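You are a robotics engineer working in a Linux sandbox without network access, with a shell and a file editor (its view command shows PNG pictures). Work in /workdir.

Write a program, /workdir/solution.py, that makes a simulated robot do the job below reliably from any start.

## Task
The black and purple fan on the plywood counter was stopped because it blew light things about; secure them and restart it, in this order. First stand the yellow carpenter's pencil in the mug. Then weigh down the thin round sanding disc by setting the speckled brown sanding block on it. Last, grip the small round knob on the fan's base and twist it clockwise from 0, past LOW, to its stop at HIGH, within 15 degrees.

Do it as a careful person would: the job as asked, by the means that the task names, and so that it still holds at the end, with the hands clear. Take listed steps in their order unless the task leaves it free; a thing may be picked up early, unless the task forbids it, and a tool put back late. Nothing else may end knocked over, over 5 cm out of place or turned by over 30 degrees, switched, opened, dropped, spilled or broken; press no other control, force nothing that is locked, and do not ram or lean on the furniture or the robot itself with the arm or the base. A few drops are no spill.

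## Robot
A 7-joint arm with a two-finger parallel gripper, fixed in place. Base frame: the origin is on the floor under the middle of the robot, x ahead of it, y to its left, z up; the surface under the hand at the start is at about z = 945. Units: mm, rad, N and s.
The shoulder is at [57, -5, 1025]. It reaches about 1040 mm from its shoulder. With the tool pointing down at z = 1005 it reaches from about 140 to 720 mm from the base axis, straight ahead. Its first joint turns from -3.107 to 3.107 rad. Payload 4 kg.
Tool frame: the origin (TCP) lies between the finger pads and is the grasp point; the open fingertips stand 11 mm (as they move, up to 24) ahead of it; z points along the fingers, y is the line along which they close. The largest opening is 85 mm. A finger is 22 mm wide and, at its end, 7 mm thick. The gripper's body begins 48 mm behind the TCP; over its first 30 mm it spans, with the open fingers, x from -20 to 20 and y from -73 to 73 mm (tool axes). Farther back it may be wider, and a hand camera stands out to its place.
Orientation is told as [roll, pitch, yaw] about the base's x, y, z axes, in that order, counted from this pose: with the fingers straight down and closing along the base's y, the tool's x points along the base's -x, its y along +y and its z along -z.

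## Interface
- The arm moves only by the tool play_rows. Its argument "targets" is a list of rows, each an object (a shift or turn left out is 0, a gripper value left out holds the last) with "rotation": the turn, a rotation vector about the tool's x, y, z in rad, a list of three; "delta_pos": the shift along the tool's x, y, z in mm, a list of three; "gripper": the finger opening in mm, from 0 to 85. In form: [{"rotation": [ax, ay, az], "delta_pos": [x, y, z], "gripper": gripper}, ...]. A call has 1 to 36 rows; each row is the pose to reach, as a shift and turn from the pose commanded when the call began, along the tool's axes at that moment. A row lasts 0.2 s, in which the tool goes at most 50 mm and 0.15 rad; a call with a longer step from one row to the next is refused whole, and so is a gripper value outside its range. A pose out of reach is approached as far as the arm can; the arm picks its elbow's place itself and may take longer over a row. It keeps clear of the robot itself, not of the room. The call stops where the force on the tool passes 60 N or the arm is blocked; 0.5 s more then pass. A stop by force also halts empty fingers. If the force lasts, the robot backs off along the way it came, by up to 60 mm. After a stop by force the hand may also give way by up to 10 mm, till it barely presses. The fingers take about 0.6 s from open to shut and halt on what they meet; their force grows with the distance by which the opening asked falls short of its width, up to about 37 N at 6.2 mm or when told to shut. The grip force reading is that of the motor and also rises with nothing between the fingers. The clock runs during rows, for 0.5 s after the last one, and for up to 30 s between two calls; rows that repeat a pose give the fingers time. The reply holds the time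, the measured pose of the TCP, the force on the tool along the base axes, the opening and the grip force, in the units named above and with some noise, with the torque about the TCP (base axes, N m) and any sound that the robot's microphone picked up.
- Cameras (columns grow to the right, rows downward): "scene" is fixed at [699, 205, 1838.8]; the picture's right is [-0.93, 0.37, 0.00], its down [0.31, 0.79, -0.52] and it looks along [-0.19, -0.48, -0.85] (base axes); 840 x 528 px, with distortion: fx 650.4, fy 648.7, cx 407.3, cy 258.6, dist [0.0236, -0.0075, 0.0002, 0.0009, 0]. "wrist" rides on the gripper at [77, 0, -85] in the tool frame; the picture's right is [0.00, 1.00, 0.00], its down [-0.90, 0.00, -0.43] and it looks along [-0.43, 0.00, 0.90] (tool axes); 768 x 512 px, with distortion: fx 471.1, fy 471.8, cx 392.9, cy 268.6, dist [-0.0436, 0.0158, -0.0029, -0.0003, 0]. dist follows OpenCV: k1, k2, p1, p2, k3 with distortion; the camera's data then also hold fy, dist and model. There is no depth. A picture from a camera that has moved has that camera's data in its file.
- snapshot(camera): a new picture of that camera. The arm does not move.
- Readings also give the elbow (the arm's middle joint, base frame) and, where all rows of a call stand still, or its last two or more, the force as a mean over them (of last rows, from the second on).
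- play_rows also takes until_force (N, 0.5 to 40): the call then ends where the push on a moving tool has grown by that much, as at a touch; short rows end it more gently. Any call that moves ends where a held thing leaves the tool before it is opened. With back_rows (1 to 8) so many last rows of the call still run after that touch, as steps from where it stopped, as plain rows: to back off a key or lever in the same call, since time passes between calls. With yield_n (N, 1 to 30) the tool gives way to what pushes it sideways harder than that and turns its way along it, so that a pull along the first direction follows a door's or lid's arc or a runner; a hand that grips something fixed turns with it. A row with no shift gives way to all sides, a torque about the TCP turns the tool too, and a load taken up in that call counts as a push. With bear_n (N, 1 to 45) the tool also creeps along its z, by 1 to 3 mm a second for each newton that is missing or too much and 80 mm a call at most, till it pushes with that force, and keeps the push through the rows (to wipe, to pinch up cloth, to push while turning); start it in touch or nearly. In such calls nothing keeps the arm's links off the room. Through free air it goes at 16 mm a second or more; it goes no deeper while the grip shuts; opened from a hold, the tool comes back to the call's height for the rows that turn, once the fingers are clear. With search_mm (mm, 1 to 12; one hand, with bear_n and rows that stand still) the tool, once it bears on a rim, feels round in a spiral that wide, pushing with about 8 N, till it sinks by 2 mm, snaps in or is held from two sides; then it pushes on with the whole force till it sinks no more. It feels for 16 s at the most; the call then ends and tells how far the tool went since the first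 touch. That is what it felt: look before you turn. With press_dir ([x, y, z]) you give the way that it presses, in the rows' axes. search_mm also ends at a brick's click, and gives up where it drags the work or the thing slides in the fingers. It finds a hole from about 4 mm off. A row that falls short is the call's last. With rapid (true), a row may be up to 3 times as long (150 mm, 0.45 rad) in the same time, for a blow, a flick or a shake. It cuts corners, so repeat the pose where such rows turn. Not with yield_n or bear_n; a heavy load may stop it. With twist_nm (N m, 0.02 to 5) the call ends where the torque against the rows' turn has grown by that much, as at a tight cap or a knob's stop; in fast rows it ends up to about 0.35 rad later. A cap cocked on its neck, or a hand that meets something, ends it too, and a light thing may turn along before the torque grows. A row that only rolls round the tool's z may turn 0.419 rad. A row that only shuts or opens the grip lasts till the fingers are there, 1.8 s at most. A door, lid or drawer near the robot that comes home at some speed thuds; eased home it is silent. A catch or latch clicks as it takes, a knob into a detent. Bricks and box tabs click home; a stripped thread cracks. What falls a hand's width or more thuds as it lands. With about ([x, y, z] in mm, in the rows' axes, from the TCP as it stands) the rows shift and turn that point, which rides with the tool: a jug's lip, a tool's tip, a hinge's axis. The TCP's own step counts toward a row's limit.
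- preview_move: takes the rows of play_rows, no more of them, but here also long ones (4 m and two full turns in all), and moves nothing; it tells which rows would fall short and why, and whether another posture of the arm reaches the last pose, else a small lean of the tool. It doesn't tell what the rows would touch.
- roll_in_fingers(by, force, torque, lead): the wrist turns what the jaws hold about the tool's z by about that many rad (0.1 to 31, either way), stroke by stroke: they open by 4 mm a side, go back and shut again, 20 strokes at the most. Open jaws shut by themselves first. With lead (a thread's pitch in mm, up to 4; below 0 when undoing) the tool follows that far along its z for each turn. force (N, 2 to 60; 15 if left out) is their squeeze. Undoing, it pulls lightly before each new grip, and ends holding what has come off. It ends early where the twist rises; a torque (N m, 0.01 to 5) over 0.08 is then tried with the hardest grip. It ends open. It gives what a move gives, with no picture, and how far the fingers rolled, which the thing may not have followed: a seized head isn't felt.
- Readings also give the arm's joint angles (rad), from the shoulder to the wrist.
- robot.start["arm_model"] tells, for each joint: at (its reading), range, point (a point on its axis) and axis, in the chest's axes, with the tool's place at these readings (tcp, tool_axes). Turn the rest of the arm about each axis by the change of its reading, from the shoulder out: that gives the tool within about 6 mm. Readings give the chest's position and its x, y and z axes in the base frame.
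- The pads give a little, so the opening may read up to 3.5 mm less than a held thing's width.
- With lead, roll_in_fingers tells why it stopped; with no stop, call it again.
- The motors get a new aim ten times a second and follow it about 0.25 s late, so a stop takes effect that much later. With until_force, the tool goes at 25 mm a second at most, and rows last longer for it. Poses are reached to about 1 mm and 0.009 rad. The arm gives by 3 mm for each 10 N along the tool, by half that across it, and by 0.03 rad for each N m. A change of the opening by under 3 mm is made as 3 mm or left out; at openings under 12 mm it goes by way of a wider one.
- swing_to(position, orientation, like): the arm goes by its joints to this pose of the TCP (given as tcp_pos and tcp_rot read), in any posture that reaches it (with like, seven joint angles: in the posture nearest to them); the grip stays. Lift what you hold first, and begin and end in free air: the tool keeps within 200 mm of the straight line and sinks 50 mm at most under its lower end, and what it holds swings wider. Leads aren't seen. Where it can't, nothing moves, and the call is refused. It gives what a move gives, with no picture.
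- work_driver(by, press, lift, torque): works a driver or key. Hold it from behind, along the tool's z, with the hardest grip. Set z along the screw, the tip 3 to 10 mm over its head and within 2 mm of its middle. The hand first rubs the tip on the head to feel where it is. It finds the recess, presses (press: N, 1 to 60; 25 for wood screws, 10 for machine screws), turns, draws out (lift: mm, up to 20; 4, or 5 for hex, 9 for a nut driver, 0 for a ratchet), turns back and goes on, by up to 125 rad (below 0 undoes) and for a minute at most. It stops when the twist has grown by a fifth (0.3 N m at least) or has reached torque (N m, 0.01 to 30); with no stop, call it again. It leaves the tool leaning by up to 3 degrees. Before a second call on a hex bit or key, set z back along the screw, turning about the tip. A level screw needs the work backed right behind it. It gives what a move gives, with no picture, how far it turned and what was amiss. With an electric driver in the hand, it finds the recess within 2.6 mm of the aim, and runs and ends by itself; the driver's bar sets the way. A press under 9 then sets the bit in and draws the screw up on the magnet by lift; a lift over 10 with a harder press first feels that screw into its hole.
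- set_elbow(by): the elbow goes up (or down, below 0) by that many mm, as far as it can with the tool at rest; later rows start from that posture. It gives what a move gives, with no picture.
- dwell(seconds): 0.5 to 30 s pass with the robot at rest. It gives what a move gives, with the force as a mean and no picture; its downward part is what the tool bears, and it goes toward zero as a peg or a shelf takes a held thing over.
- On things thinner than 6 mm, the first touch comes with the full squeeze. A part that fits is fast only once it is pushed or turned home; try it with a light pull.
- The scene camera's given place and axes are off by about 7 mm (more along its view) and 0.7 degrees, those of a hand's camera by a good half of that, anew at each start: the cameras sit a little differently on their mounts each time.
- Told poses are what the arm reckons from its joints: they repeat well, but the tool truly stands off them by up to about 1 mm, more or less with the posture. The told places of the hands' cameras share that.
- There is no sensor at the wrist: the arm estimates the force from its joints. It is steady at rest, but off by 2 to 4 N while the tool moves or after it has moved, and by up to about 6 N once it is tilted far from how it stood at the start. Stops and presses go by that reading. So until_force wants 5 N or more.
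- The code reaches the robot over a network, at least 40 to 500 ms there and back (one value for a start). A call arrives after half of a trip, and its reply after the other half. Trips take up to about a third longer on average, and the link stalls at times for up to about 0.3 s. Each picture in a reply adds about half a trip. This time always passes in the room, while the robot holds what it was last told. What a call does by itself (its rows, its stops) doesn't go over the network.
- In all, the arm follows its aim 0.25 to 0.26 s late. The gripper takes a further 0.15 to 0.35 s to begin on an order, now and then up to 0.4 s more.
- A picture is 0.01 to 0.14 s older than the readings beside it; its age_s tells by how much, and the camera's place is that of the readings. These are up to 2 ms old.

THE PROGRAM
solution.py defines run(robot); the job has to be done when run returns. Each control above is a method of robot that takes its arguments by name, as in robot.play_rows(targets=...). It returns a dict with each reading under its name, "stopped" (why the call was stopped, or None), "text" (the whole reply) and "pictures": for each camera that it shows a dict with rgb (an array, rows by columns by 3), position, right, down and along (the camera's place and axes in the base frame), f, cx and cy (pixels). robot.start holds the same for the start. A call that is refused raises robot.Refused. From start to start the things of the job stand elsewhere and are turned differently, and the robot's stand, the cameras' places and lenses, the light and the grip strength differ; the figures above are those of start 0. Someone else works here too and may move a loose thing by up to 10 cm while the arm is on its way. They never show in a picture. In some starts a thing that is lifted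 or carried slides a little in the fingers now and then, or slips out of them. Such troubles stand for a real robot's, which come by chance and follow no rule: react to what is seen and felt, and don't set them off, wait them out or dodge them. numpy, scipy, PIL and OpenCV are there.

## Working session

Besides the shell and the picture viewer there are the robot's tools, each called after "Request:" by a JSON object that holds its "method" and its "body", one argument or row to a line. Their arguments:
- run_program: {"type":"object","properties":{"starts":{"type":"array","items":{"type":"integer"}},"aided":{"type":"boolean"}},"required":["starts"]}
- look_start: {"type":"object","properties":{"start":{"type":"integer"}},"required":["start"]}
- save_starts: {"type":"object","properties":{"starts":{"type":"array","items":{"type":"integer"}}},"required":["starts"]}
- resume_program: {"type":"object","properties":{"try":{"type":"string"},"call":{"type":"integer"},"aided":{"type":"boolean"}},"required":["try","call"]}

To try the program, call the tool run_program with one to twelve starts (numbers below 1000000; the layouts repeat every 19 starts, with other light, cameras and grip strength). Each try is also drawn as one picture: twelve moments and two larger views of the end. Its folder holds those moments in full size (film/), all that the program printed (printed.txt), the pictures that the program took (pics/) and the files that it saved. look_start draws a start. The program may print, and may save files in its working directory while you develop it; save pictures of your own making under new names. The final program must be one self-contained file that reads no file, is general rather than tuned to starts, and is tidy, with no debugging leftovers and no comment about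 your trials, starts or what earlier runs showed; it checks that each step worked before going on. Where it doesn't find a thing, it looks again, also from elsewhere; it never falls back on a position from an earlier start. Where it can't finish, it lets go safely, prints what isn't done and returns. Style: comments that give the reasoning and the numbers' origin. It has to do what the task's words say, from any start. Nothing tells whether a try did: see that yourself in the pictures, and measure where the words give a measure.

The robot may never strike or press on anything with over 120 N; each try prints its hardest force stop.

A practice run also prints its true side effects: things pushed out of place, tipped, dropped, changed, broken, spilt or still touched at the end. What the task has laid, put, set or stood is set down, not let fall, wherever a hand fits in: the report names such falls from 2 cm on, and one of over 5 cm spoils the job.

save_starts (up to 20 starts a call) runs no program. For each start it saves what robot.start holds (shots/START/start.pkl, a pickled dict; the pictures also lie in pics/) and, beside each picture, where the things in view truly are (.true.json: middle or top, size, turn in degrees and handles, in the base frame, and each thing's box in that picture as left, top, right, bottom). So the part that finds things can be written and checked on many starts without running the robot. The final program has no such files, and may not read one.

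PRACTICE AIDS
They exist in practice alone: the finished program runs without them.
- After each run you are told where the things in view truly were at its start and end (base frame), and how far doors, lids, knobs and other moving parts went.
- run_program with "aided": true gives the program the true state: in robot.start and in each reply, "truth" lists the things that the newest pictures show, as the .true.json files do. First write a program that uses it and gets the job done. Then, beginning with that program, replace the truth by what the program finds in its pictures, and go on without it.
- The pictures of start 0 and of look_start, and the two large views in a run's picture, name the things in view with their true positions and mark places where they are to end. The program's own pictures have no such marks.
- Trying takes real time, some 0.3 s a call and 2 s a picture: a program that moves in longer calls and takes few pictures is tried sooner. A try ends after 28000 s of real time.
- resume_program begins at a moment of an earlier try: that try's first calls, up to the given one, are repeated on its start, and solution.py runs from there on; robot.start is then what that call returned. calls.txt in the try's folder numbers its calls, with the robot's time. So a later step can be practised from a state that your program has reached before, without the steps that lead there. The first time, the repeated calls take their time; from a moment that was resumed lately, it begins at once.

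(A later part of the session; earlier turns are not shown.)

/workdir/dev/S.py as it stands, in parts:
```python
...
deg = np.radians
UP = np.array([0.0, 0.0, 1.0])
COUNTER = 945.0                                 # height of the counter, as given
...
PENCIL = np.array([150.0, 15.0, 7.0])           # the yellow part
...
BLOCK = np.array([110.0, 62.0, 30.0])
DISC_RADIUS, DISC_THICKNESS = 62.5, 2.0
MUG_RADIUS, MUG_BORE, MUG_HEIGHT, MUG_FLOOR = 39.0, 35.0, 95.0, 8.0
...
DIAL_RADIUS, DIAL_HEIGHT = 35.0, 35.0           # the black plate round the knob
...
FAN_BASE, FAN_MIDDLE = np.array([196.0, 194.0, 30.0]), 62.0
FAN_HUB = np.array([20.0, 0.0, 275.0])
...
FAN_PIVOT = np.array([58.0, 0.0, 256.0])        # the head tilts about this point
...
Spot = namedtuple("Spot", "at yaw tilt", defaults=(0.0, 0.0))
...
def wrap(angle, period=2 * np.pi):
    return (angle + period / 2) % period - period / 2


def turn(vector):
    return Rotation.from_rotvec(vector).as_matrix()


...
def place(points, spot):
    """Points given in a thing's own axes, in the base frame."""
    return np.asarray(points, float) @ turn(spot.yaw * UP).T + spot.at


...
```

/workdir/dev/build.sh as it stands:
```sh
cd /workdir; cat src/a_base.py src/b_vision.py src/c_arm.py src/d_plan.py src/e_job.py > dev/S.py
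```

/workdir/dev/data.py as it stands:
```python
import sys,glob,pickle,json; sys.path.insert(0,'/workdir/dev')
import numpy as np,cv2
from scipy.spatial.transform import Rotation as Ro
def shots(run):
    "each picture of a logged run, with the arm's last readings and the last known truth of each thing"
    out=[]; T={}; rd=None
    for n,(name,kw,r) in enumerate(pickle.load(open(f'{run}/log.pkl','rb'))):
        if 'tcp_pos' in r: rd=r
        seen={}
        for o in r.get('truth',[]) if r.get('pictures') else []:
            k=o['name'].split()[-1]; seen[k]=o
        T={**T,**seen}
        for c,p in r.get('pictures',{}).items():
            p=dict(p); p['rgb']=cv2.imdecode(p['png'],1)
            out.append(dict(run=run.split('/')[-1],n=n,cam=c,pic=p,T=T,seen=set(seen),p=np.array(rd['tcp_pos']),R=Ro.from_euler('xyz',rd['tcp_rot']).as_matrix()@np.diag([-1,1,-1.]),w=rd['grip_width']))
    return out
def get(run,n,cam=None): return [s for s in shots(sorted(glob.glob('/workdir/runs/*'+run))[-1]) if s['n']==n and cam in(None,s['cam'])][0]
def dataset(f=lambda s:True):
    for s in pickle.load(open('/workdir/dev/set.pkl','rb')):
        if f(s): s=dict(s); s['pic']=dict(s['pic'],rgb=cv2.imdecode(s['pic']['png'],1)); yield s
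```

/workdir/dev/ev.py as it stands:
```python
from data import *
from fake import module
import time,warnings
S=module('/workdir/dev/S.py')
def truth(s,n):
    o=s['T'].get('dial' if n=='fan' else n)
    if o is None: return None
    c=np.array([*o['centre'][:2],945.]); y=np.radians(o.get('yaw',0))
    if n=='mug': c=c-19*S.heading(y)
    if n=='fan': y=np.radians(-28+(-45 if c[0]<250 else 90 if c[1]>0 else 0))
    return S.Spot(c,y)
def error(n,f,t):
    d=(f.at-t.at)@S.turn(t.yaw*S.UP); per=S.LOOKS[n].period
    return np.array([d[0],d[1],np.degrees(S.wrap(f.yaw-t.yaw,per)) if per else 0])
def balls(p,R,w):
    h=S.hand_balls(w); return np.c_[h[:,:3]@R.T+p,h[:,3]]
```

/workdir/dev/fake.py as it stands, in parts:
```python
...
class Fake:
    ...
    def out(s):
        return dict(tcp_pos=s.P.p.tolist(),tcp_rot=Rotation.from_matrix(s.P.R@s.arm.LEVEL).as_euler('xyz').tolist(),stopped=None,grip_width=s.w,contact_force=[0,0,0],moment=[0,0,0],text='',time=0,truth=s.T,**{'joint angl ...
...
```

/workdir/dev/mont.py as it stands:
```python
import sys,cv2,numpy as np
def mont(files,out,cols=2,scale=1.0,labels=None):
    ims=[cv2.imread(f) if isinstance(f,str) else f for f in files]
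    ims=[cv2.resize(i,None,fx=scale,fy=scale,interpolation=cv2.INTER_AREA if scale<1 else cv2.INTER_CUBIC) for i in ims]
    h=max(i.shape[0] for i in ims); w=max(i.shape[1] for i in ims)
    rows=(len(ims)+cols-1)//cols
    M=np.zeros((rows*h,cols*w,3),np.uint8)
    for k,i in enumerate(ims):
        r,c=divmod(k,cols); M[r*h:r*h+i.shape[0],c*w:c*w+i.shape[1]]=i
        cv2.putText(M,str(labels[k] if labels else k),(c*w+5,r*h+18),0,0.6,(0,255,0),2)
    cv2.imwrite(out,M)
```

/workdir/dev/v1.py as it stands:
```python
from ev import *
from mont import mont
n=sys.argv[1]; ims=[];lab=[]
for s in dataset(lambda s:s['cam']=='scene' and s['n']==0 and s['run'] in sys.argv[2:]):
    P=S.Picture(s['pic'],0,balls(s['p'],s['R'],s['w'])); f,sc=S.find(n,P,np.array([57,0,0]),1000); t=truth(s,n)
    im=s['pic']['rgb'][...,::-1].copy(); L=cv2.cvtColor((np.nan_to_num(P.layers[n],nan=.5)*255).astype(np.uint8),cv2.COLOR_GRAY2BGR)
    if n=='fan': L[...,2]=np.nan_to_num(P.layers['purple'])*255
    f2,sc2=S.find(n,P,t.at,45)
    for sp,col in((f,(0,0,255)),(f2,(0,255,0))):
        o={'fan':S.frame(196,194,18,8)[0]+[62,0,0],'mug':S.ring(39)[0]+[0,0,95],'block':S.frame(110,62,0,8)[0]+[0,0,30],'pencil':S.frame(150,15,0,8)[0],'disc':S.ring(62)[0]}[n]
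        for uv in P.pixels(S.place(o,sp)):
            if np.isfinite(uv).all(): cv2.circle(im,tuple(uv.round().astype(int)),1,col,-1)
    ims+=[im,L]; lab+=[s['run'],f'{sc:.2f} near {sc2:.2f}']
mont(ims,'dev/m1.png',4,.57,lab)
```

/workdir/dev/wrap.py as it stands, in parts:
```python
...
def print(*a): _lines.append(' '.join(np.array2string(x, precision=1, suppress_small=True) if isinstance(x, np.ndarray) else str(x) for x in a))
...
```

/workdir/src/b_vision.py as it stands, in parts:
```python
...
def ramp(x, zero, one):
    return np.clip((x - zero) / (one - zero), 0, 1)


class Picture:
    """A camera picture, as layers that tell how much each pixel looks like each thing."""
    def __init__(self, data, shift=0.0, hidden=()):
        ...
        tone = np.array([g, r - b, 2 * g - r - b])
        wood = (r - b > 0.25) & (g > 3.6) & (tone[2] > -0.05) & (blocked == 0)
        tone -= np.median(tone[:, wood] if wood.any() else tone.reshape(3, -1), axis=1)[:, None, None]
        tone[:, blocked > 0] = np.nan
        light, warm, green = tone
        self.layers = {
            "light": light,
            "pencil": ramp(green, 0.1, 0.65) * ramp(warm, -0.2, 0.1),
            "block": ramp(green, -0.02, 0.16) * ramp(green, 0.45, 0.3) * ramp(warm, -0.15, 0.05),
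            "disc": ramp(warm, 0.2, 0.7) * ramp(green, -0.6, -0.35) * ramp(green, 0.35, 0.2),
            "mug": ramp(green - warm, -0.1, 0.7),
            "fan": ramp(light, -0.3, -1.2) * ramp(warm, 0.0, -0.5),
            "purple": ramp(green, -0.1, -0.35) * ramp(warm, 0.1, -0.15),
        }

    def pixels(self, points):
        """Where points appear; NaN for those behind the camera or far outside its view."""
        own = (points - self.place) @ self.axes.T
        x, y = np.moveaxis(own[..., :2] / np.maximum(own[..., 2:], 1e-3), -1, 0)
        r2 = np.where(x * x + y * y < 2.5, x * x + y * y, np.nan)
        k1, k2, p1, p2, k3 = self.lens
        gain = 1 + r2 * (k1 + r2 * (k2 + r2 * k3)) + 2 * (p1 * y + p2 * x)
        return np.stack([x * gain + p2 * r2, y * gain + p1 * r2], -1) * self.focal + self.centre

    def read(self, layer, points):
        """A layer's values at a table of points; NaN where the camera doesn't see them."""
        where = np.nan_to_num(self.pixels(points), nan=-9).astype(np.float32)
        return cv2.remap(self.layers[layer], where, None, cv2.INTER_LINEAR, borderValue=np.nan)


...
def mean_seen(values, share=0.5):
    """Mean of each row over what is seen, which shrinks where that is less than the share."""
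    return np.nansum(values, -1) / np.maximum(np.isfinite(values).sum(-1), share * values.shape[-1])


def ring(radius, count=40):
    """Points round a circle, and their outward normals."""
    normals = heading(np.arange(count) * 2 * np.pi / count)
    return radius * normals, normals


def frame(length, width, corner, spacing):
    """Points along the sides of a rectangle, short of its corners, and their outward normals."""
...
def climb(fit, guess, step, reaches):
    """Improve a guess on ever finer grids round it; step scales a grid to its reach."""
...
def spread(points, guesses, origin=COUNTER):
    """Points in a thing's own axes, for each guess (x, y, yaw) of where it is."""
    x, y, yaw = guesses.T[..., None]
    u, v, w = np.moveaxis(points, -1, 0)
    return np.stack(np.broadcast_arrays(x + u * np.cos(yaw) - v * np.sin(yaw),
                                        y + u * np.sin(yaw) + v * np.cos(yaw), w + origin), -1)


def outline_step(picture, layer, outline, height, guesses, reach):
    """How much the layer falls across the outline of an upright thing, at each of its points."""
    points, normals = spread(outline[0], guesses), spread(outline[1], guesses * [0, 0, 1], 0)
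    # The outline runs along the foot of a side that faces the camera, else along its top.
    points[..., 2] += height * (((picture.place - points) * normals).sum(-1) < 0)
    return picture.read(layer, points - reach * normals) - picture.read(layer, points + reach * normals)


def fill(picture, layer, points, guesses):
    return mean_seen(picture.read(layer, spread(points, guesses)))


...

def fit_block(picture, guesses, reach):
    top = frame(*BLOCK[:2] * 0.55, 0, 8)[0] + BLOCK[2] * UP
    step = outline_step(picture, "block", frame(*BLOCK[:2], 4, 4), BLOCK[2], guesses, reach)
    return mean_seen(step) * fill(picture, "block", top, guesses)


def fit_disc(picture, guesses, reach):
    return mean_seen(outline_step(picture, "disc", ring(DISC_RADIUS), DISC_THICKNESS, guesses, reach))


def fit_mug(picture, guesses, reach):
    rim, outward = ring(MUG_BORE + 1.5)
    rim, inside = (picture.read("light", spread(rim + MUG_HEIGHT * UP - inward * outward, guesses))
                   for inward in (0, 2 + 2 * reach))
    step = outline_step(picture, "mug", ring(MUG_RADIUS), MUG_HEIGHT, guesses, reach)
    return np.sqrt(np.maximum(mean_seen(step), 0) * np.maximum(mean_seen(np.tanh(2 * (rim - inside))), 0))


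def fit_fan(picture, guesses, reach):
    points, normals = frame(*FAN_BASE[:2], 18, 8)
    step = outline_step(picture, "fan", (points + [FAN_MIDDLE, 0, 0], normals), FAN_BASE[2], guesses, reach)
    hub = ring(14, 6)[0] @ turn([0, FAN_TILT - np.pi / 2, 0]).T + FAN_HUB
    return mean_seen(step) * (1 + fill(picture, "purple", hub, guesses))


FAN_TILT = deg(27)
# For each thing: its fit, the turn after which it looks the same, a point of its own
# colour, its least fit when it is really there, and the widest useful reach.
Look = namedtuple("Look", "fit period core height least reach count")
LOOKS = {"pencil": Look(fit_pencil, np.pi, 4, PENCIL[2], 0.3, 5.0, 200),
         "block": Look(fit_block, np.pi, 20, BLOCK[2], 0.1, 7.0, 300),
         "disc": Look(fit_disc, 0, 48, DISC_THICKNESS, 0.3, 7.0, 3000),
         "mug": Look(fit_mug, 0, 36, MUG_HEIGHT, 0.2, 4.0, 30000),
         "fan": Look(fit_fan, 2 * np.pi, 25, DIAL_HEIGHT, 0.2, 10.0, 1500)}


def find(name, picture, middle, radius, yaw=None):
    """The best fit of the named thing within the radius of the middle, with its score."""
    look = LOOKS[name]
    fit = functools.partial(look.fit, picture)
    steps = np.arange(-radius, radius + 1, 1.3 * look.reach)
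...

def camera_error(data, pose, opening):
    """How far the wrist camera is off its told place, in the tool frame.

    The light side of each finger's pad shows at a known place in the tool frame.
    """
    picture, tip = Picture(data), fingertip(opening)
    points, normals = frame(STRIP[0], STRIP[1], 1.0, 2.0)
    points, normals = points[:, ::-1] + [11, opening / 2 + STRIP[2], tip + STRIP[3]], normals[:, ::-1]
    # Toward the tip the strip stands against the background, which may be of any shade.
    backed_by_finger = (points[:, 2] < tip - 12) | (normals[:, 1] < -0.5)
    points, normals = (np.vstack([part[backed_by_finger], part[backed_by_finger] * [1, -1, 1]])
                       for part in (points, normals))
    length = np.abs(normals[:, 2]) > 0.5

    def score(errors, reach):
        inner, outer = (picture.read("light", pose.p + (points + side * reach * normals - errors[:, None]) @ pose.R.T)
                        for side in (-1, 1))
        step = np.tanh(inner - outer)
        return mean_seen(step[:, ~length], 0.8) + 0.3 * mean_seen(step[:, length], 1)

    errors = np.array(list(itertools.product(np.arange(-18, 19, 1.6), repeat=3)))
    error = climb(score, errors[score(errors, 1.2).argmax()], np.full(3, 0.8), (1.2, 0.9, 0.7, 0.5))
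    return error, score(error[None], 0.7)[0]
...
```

View /workdir/dev/m1.png

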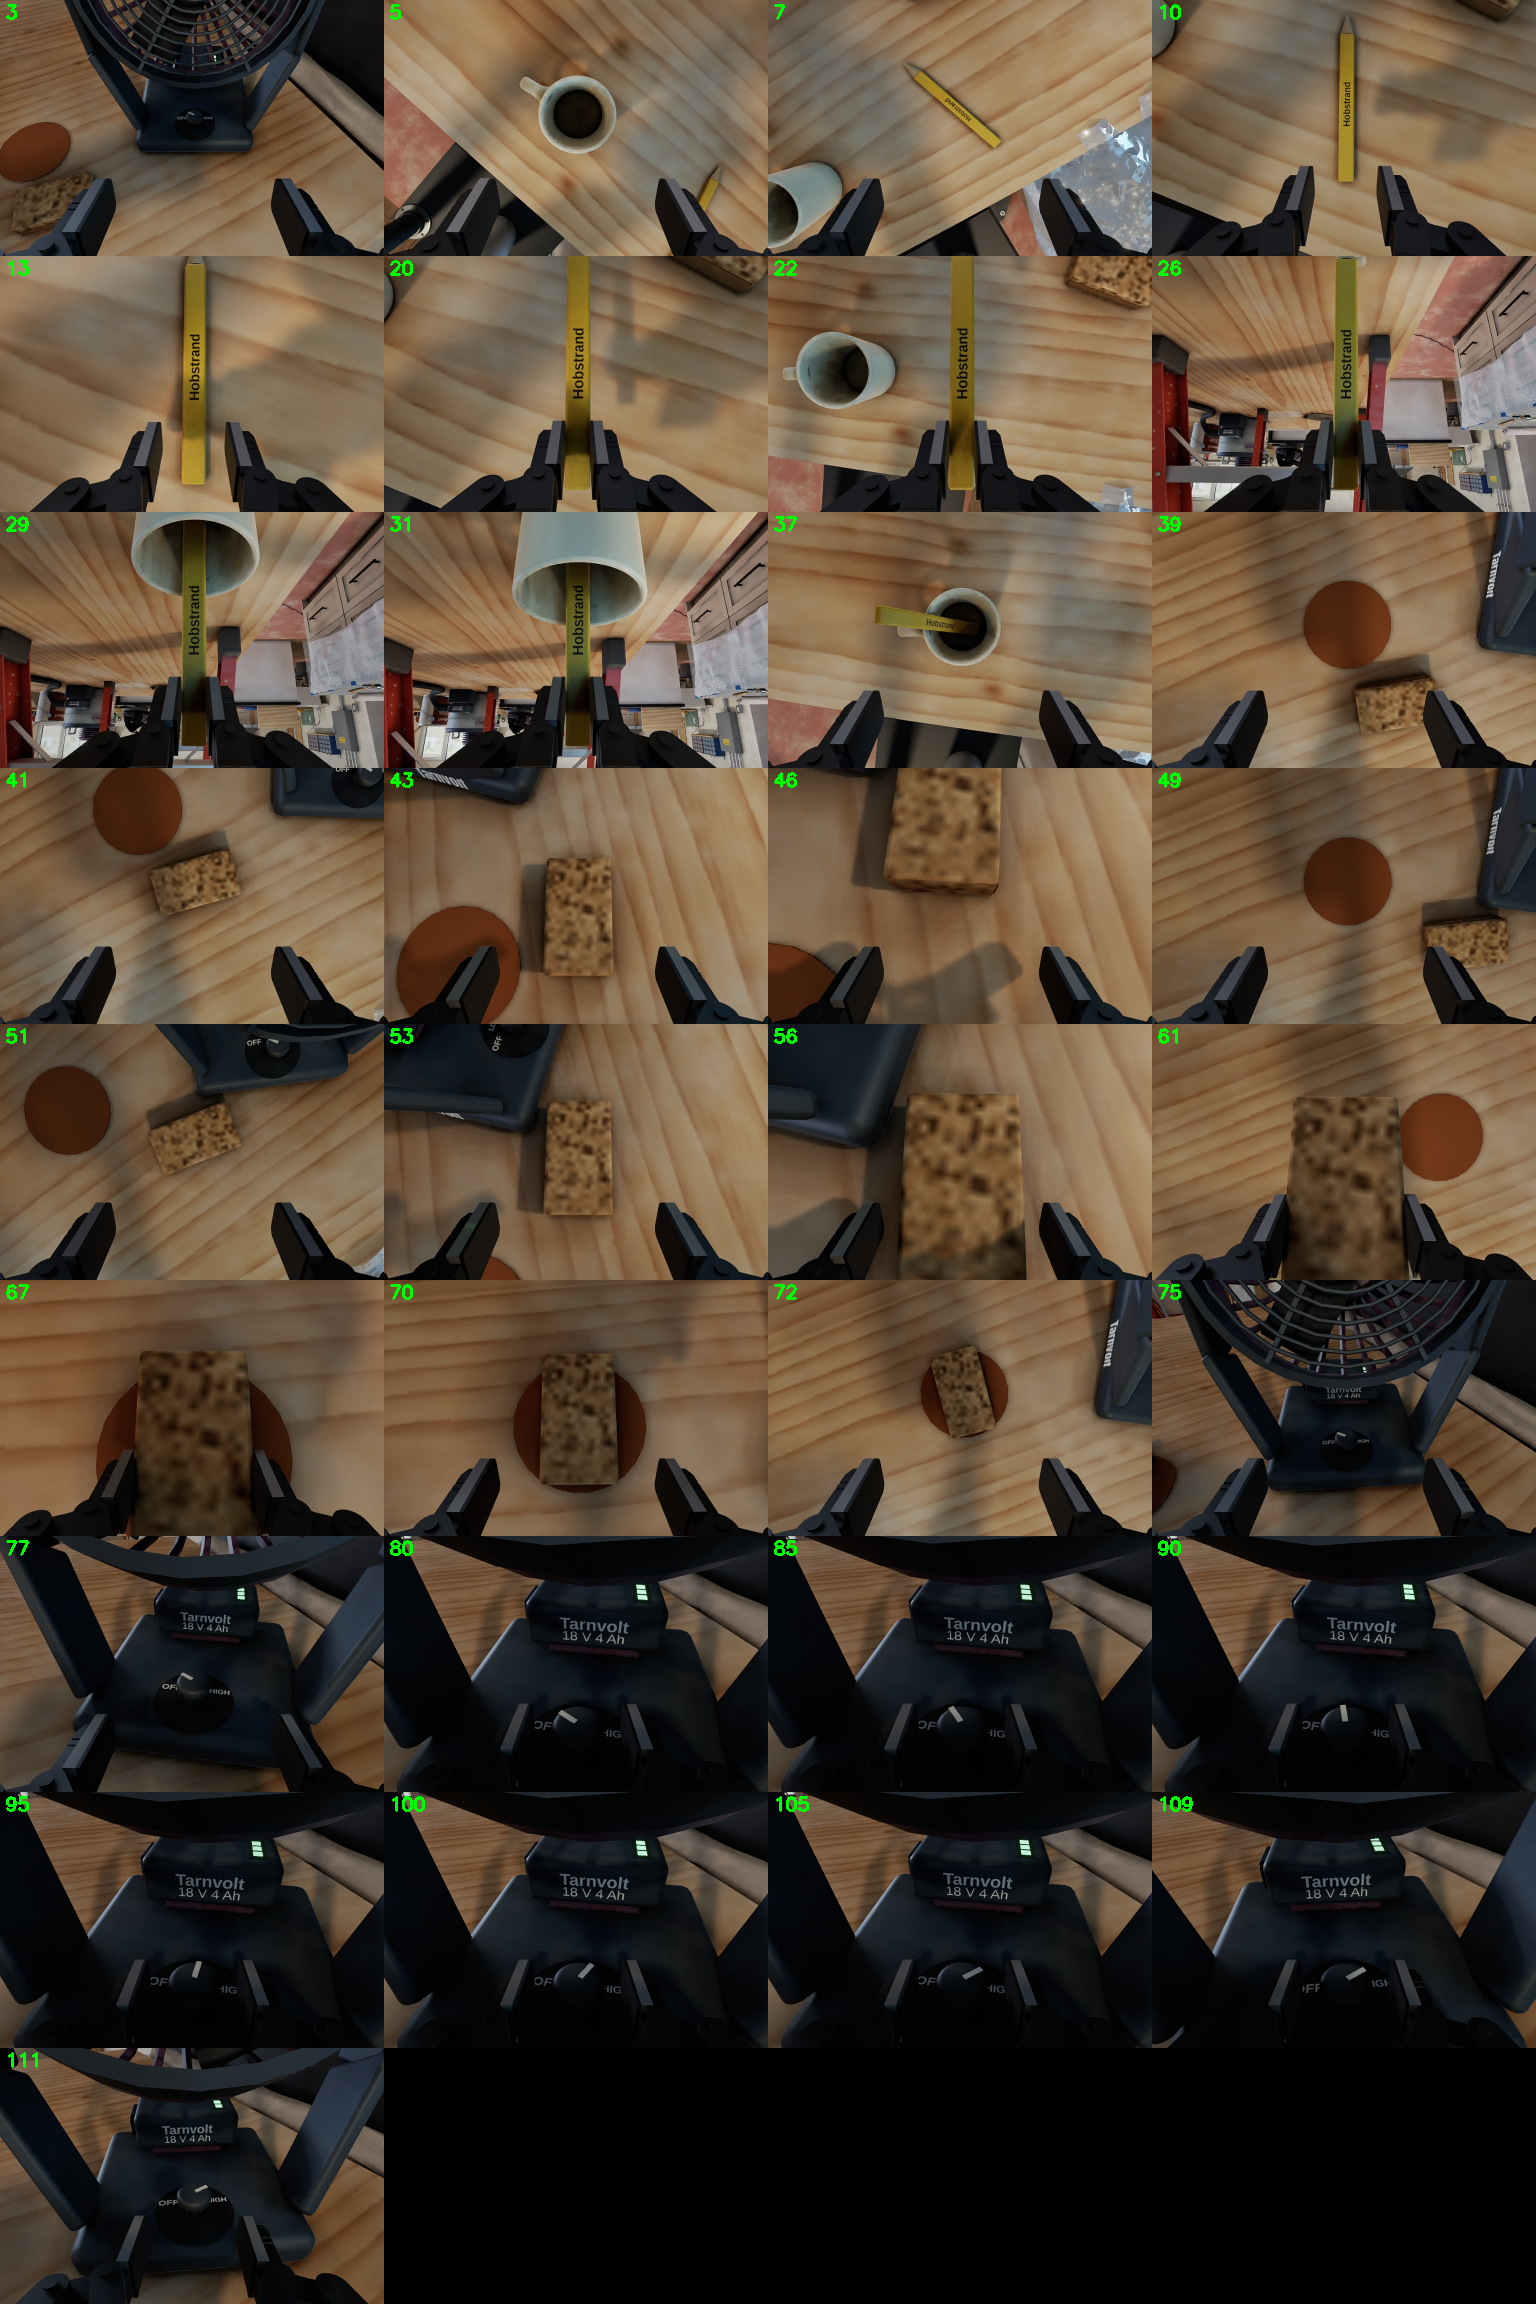

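```bash
cd /workdir && python - <<'E'
import re
s=open('src/b_vision.py').read()
a=s.index('def fit_block'); b=s.index('def camera_error')
new='''def fit_block(picture, guesses, reach):
    top = frame(*BLOCK[:2] * 0.55, 0, 5)[0] + BLOCK[2] * UP
    speckle = mean_seen(np.abs(np.diff(picture.read("light", spread(top, guesses)))))
    step = outline_step(picture, "block", frame(*BLOCK[:2], 4, 4), BLOCK[2], guesses, reach)
    return mean_seen(step) * ramp(fill(picture, "block", top, guesses), 0, 0.5) * ramp(speckle, 0, 0.08)


def fit_disc(picture, guesses, reach):
    return mean_seen(outline_step(picture, "disc", ring(DISC_RADIUS), DISC_THICKNESS, guesses, reach))


def fit_mug(picture, guesses, reach):
    rim, outward = ring(MUG_BORE + 1.5)
    rim, inside = (picture.read("light", spread(rim + MUG_HEIGHT * UP - inward * outward, guesses))
                   for inward in (0, 2 + 2 * reach))
    step = outline_step(picture, "mug", ring(MUG_RADIUS), MUG_HEIGHT, guesses, reach)
    return np.sqrt(np.maximum(mean_seen(step), 0) * np.maximum(mean_seen(np.tanh(2 * (rim - inside))), 0))


def fit_fan(picture, guesses, reach):
    points, normals = frame(*FAN_BASE[:2], 18, 8)
    step = outline_step(picture, "fan", (points + [FAN_MIDDLE, 0, 0], normals), FAN_BASE[2], guesses, reach)
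    face = turn([0, FAN_TILT - np.pi / 2, 0]).T
    head = picture.read("fan", spread(ring(110, 12)[0] @ face + FAN_PIVOT, guesses))
    hub = fill(picture, "purple", ring(14, 6)[0] @ face + FAN_HUB, guesses)
    return mean_seen(step) * (1 + hub) * (1 - mean_seen(1 - head))


FAN_TILT = deg(27)
# For each thing: its fit, the turn after which it looks the same, a point of its own
# colour, its least fit when it is really there, and the widest useful reach.
Look = namedtuple("Look", "fit period core height least reach count")
LOOKS = {"pencil": Look(fit_pencil, np.pi, 4, PENCIL[2], 0.3, 5.0, 200),
         "block": Look(fit_block, np.pi, 20, BLOCK[2], 0.1, 7.0, 400),
         "disc": Look(fit_disc, 0, 48, DISC_THICKNESS, 0.3, 7.0, 3000),
         "mug": Look(fit_mug, 0, 36, MUG_HEIGHT, 0.2, 4.0, 6000),
         "fan": Look(fit_fan, 2 * np.pi, 25, DIAL_HEIGHT, 0.2, 10.0, 1000)}


def find(name, picture, middle, radius, yaw=None):
    """The best fit of the named thing within the radius of the middle, with its score."""
    look = LOOKS[name]
    fit = functools.partial(look.fit, picture)
    steps = np.arange(-radius, radius + 1, 1.3 * look.reach)
    places = np.stack(np.meshgrid(steps, steps, [0.0]), -1).reshape(-1, 3)
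    places = places[np.linalg.norm(places, axis=1) <= radius] + [*middle[:2], 0]
    # Only places that show the thing's colour, with plywood round them, are worth the whole search.
    promise = np.concatenate([fill(picture, name, ring(look.core, 8)[0] + look.height * UP, part)
                              * ramp(fill(picture, "wood", ring(120, 12)[0], part), 0.05, 0.3)
                              for part in np.array_split(places, len(places) // 30000 + 1)])
    places = places[np.argsort(-promise)[:look.count]]
    yaws = np.arange(0, look.period, deg(7.5)) if look.period else [0.0]
    guesses = [places + [0, 0, angle] for angle in yaws if yaw is None or abs(wrap(angle - yaw)) < 0.4]
    scores = np.concatenate([fit(part, look.reach) for part in guesses])
    guesses, found = np.vstack(guesses), []
    for _ in range(4):
        guess = guesses[scores.argmax()]
        scores[np.linalg.norm(guesses - guess, axis=1) < 2.5 * look.reach] = -1
        # The finest reach spans 1.5 pixels.
        finest = 1.5 * np.linalg.norm(picture.place - [*guess[:2], COUNTER]) / picture.focal[0]
        found.append(climb(fit, guess, [0.5, 0.5, 0.01 * bool(look.period)], np.geomspace(look.reach, finest, 5)))
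    scores = fit(np.array(found), look.reach * 0.6)
    x, y, yaw = found[scores.argmax()]
    return Spot(np.array([x, y, COUNTER]), yaw), scores.max()


'''
s=s[:a]+new+s[b:]
s=s.replace('''            "mug": ramp(green - warm, -0.1, 0.7),
''','''            "wood": ramp(np.abs(warm), 0.4, 0.25) * ramp(np.abs(green), 0.14, 0.07) * ramp(light, -1.3, -0.8),
            "mug": ramp(green - warm, -0.1, 0.7) * ramp(light, -1.4, -0.7),
''')
open('src/b_vision.py','w').write(s)
E
cat > dev/e1.py <<'E'
from ev import *
from multiprocessing import Pool
cv2.setNumThreads(0)
names=sys.argv[1:] or list(S.LOOKS)
def one(s):
    t0=time.time(); P=S.Picture(s['pic'],0,balls(s['p'],s['R'],s['w'])); line=''; out={}
    for n in names:
        f,sc=S.find(n,P,np.array([57,0,0]),1000); t=truth(s,n)
        e=error(n,f,t) if t else np.full(3,np.nan); bad=not(np.hypot(*e[:2])<45 and abs(e[2])<12)
        out[n]=[np.hypot(*e[:2]),abs(e[2]),sc,bad]
        if bad: line+=f' {n} {e.round()} {sc:.2f}'
    if line: print(s['run'],line,round(time.time()-t0,1),flush=True)
    return out
R=Pool(2).map(one,list(dataset(lambda s:s['cam']=='scene' and s['n']==0)))
for n in names:
    r=np.array([x[n] for x in R]); g=r[r[:,3]==0]; print(n,len(g),'/',len(r),'err',np.percentile(g[:,0],[50,100]).round(1),'yaw',np.percentile(g[:,1],[50,100]).round(1),'score',np.percentile(g[:,2],[0,10,50,100]).round(2))
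E
sh dev/build.sh; export OMP_NUM_THREADS=1 OPENBLAS_NUM_THREADS=1; time python dev/e1.py
```

```text
009_start3  block [-15.  -1.  83.] 0.22 3.0
011_start71  mug [206. 517.   0.] 0.14 2.9
shot1  block [-15. -72.   7.] 0.39 3.1
011_start64  pencil [-70.   7.  10.] 0.06 3.1
shot3  block [-15.  -1.  83.] 0.22 3.1
011_start66  mug [ 704. -139.    0.] 0.11 3.1
shot14  pencil [-13.  45.   1.] 0.43 3.1
shot16  block [10.  2. 31.] 0.25 3.2
shot8  mug [ 706. -111.    0.] 0.16 3.3
shot19  block [ 1. -5. 12.] 0.20 3.3
shot20  fan [-1196.   844.  -155.] 0.39 3.2
shot13  fan [ 48. 115. -36.] 0.32 3.4
shot22  block [-15. -56. -11.] 0.35 3.3
shot25  mug [-380.  250.    0.] 0.20 fan [-915.  285.  148.] 0.51 2.8
shot34  block [  11. -144.  -43.] 0.21 3.2
shot26  fan [-810.  323. -151.] 0.48 2.1
shot37  fan [ 47. 112. -40.] 0.38 3.3
shot50  pencil [-48.  12.  -1.] 0.34 mug [  79. -393.    0.] 0.14 fan [ 22. -52.  -2.] 0.77 3.3
shot52  mug [-472.   -6.    0.] 0.15 3.3
pencil 67 / 70 err [12.4 34.9] yaw [0.5 2.1] score [0.08 0.33 0.56 0.94]
block 63 / 70 err [12.7 43.4] yaw [1.3 7. ] score [0.18 0.26 0.33 0.57]
disc 70 / 70 err [11.2 39.3] yaw [0. 0.] score [0.33 0.59 0.93 1.  ]
mug 64 / 70 err [10.5 28.7] yaw [0. 0.] score [0.29 0.32 0.42 0.57]
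fan 64 / 70 err [13.3 43.3] yaw [0.6 9.9] score [0.44 0.52 0.68 1.  ]
real	1m50.719s
user	3m29.452s
sys	0m6.349s
```

```bash
cd /workdir && export OMP_NUM_THREADS=1 && python dev/v1.py block 009_start3 shot1 shot16 shot19 shot22 shot34
```

```text
(no output)
```

View /workdir/dev/m1.png

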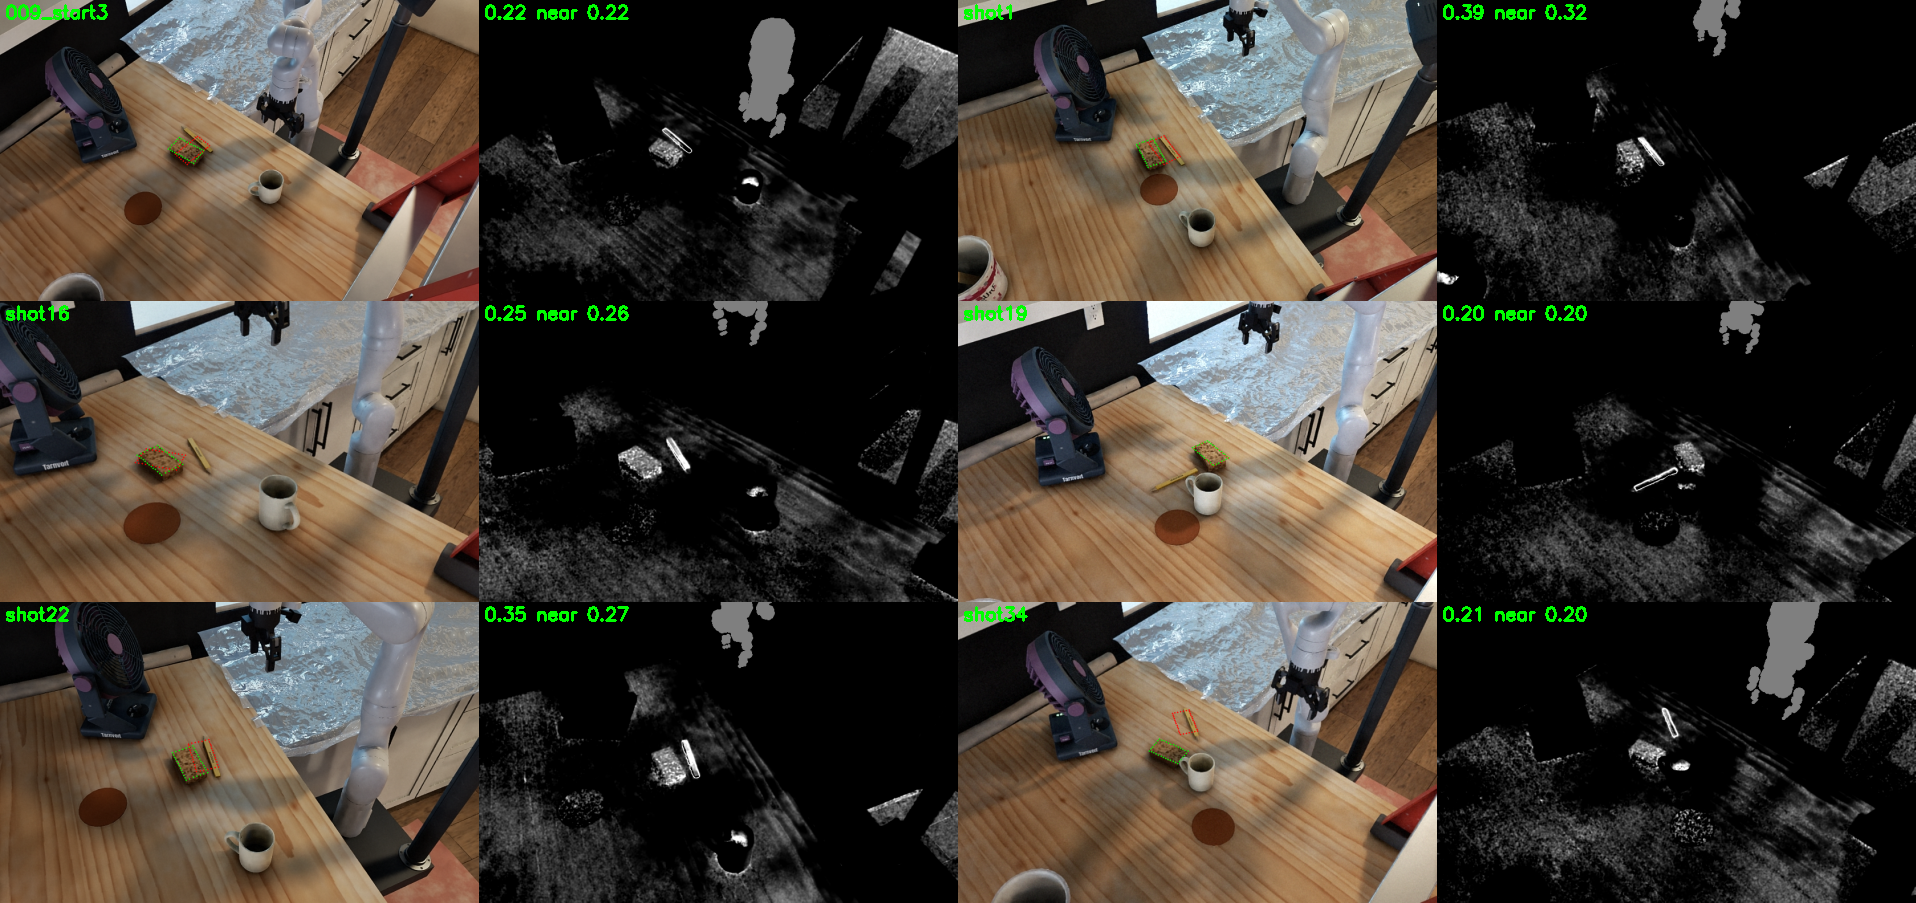

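```bash
cd /workdir && cat > dev/f4.py <<'E'
from ev import *
from mont import mont
sel=[('009_start3',0,'scene'),('shot1',0,'scene'),('shot22',0,'scene'),('shot34',0,'scene'),('011_start63',41,'wrist'),('011_start63',43,'wrist'),('011_start63',46,'wrist'),('011_start63',72,'wrist')]
ims=[]
for s in dataset(lambda s:(s['run'],s['n'],s['cam']) in sel):
    d=s['pic']; P=S.Picture(d,0,balls(s['p'],s['R'],s['w']))
    px=P.focal[0]*(-P.axes[2,2])/(P.place[2]-975)
    g=np.log(d['rgb'][...,1].astype(np.float32)+6); sg=max(.6,1.0*px)
    gy,gx=np.gradient(cv2.GaussianBlur(g,(0,0),sg))
    a,b,c=(cv2.GaussianBlur(v,(0,0),max(1.5,2.5*px)) for v in (gx*gx,gx*gy,gy*gy))
    lo=np.sqrt(np.maximum((a+c)/2-np.hypot((a-c)/2,b),0))*max(px,1)
    t=truth(s,'block'); uv=P.pixels(t.at+[0,0,30]).astype(int); print(s['run'],px.round(2),np.median(lo).round(4),np.median(lo[uv[1]-8:uv[1]+8,uv[0]-8:uv[0]+8]).round(4))
    L=np.dstack([S.ramp(lo,0,.05)]*3)*255
    x0=np.clip(uv[0]-200,0,g.shape[1]-400); y0=np.clip(uv[1]-150,0,g.shape[0]-300); cut=lambda I:I[y0:y0+300,x0:x0+400].astype(np.uint8)
    ims+=[cut(d['rgb'][...,::-1]),cut(L),cut(np.dstack([np.nan_to_num(P.layers['block'])]*3)*255)]
mont(ims,'dev/m1.png',6,.8)
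E
python dev/f4.py
```

```text
009_start3 0.49 0.0106 0.0618
011_start63 1.56 0.0042 0.0413
011_start63 2.26 0.0048 0.0602
011_start63 4.25 0.0094 0.0682
011_start63 1.57 0.0041 0.0681
shot1 0.51 0.0146 0.068
shot22 0.61 0.0107 0.0526
shot34 0.53 0.0137 0.0504
```

View /workdir/dev/m1.png

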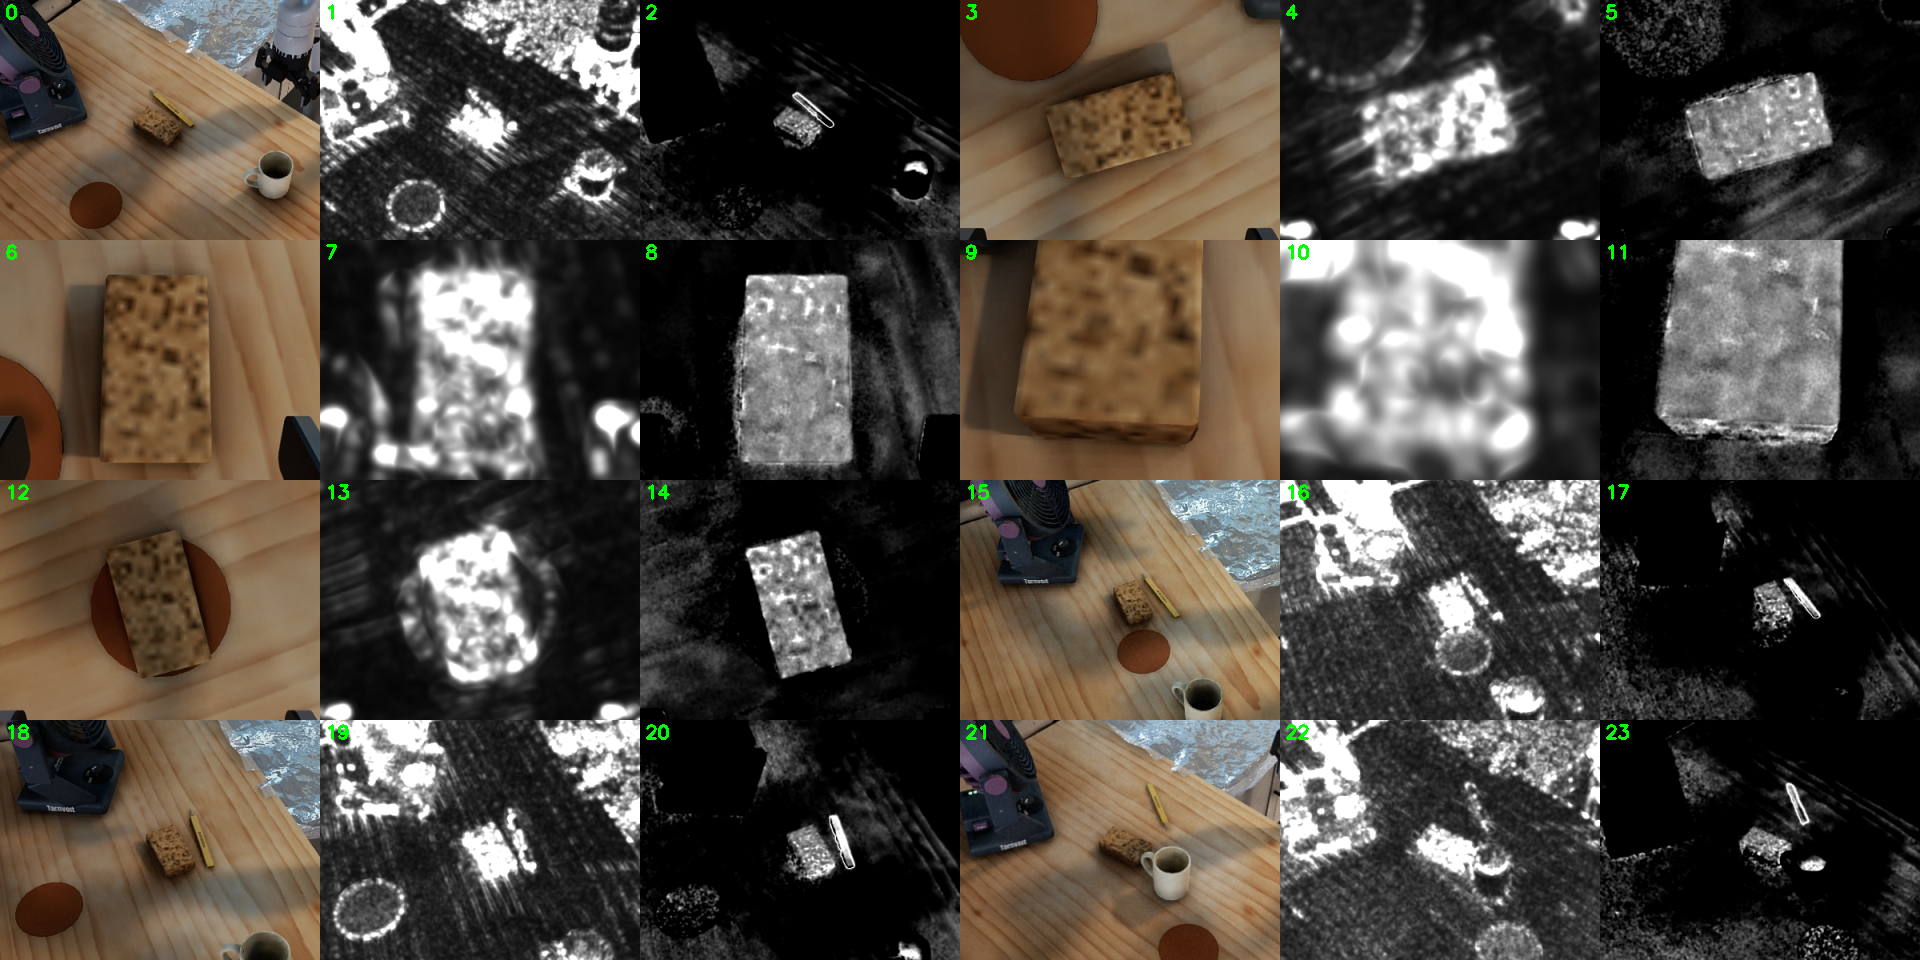

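```bash
cd /workdir && python - <<'E'
s=open('src/b_vision.py').read()
s=s.replace('''            "block": ramp(green, -0.02, 0.16) * ramp(green, 0.45, 0.3) * ramp(warm, -0.15, 0.05),
''','''            "block": (ramp(self.speckle(data["rgb"]), 0.014, 0.034) * ramp(warm, -0.2, 0.0)
                      * ramp(green, -0.1, 0.14) * ramp(green, 0.4, 0.25)),
''')
s=s.replace('''    def pixels(self, points):''','''    def speckle(self, rgb):
        """Contrast along its weakest direction: high on specks, low on grain and plain edges."""
        per_mm = self.focal[0] * max(-self.axes[2, 2], 0.5) / (self.place[2] - COUNTER - BLOCK[2])
        shade = cv2.GaussianBlur(np.log(rgb[..., 1].astype(np.float32) + 6), (0, 0), max(0.6, per_mm))
        dy, dx = np.gradient(shade * np.float32(max(1, per_mm)))
        xx, xy, yy = (cv2.GaussianBlur(part, (0, 0), max(1.5, 2.5 * per_mm)) for part in (dx * dx, dx * dy, dy * dy))
        return np.sqrt(np.maximum((xx + yy) / 2 - np.hypot((xx - yy) / 2, xy), 0))

    def pixels(self, points):''')
a=s.index('def fit_block'); b=s.index('def fit_disc')
s=s[:a]+'''def fit_block(picture, guesses, reach):
    top = np.vstack([frame(*BLOCK[:2] * size, 0, 12)[0] for size in (0.3, 0.7)]) + BLOCK[2] * UP
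    step = outline_step(picture, "block", frame(*BLOCK[:2], 4, 4), BLOCK[2], guesses, reach)
    return mean_seen(step) * fill(picture, "block", top, guesses)


'''+s[b:]
open('src/b_vision.py','w').write(s)
E
sh dev/build.sh; export OMP_NUM_THREADS=1 OPENBLAS_NUM_THREADS=1; time python dev/e1.py block; python dev/v1.py mug 011_start71 011_start66 shot8 shot25 shot50 shot52; cp dev/m1.png dev/m2.png;  python dev/v1.py fan shot20 shot13 shot25 shot26 shot37 shot50
```

```text
block 70 / 70 err [11.2 41.8] yaw [ 1.2 11.4] score [0.16 0.22 0.32 0.5 ]
real	0m23.201s
user	0m41.355s
sys	0m2.116s
```

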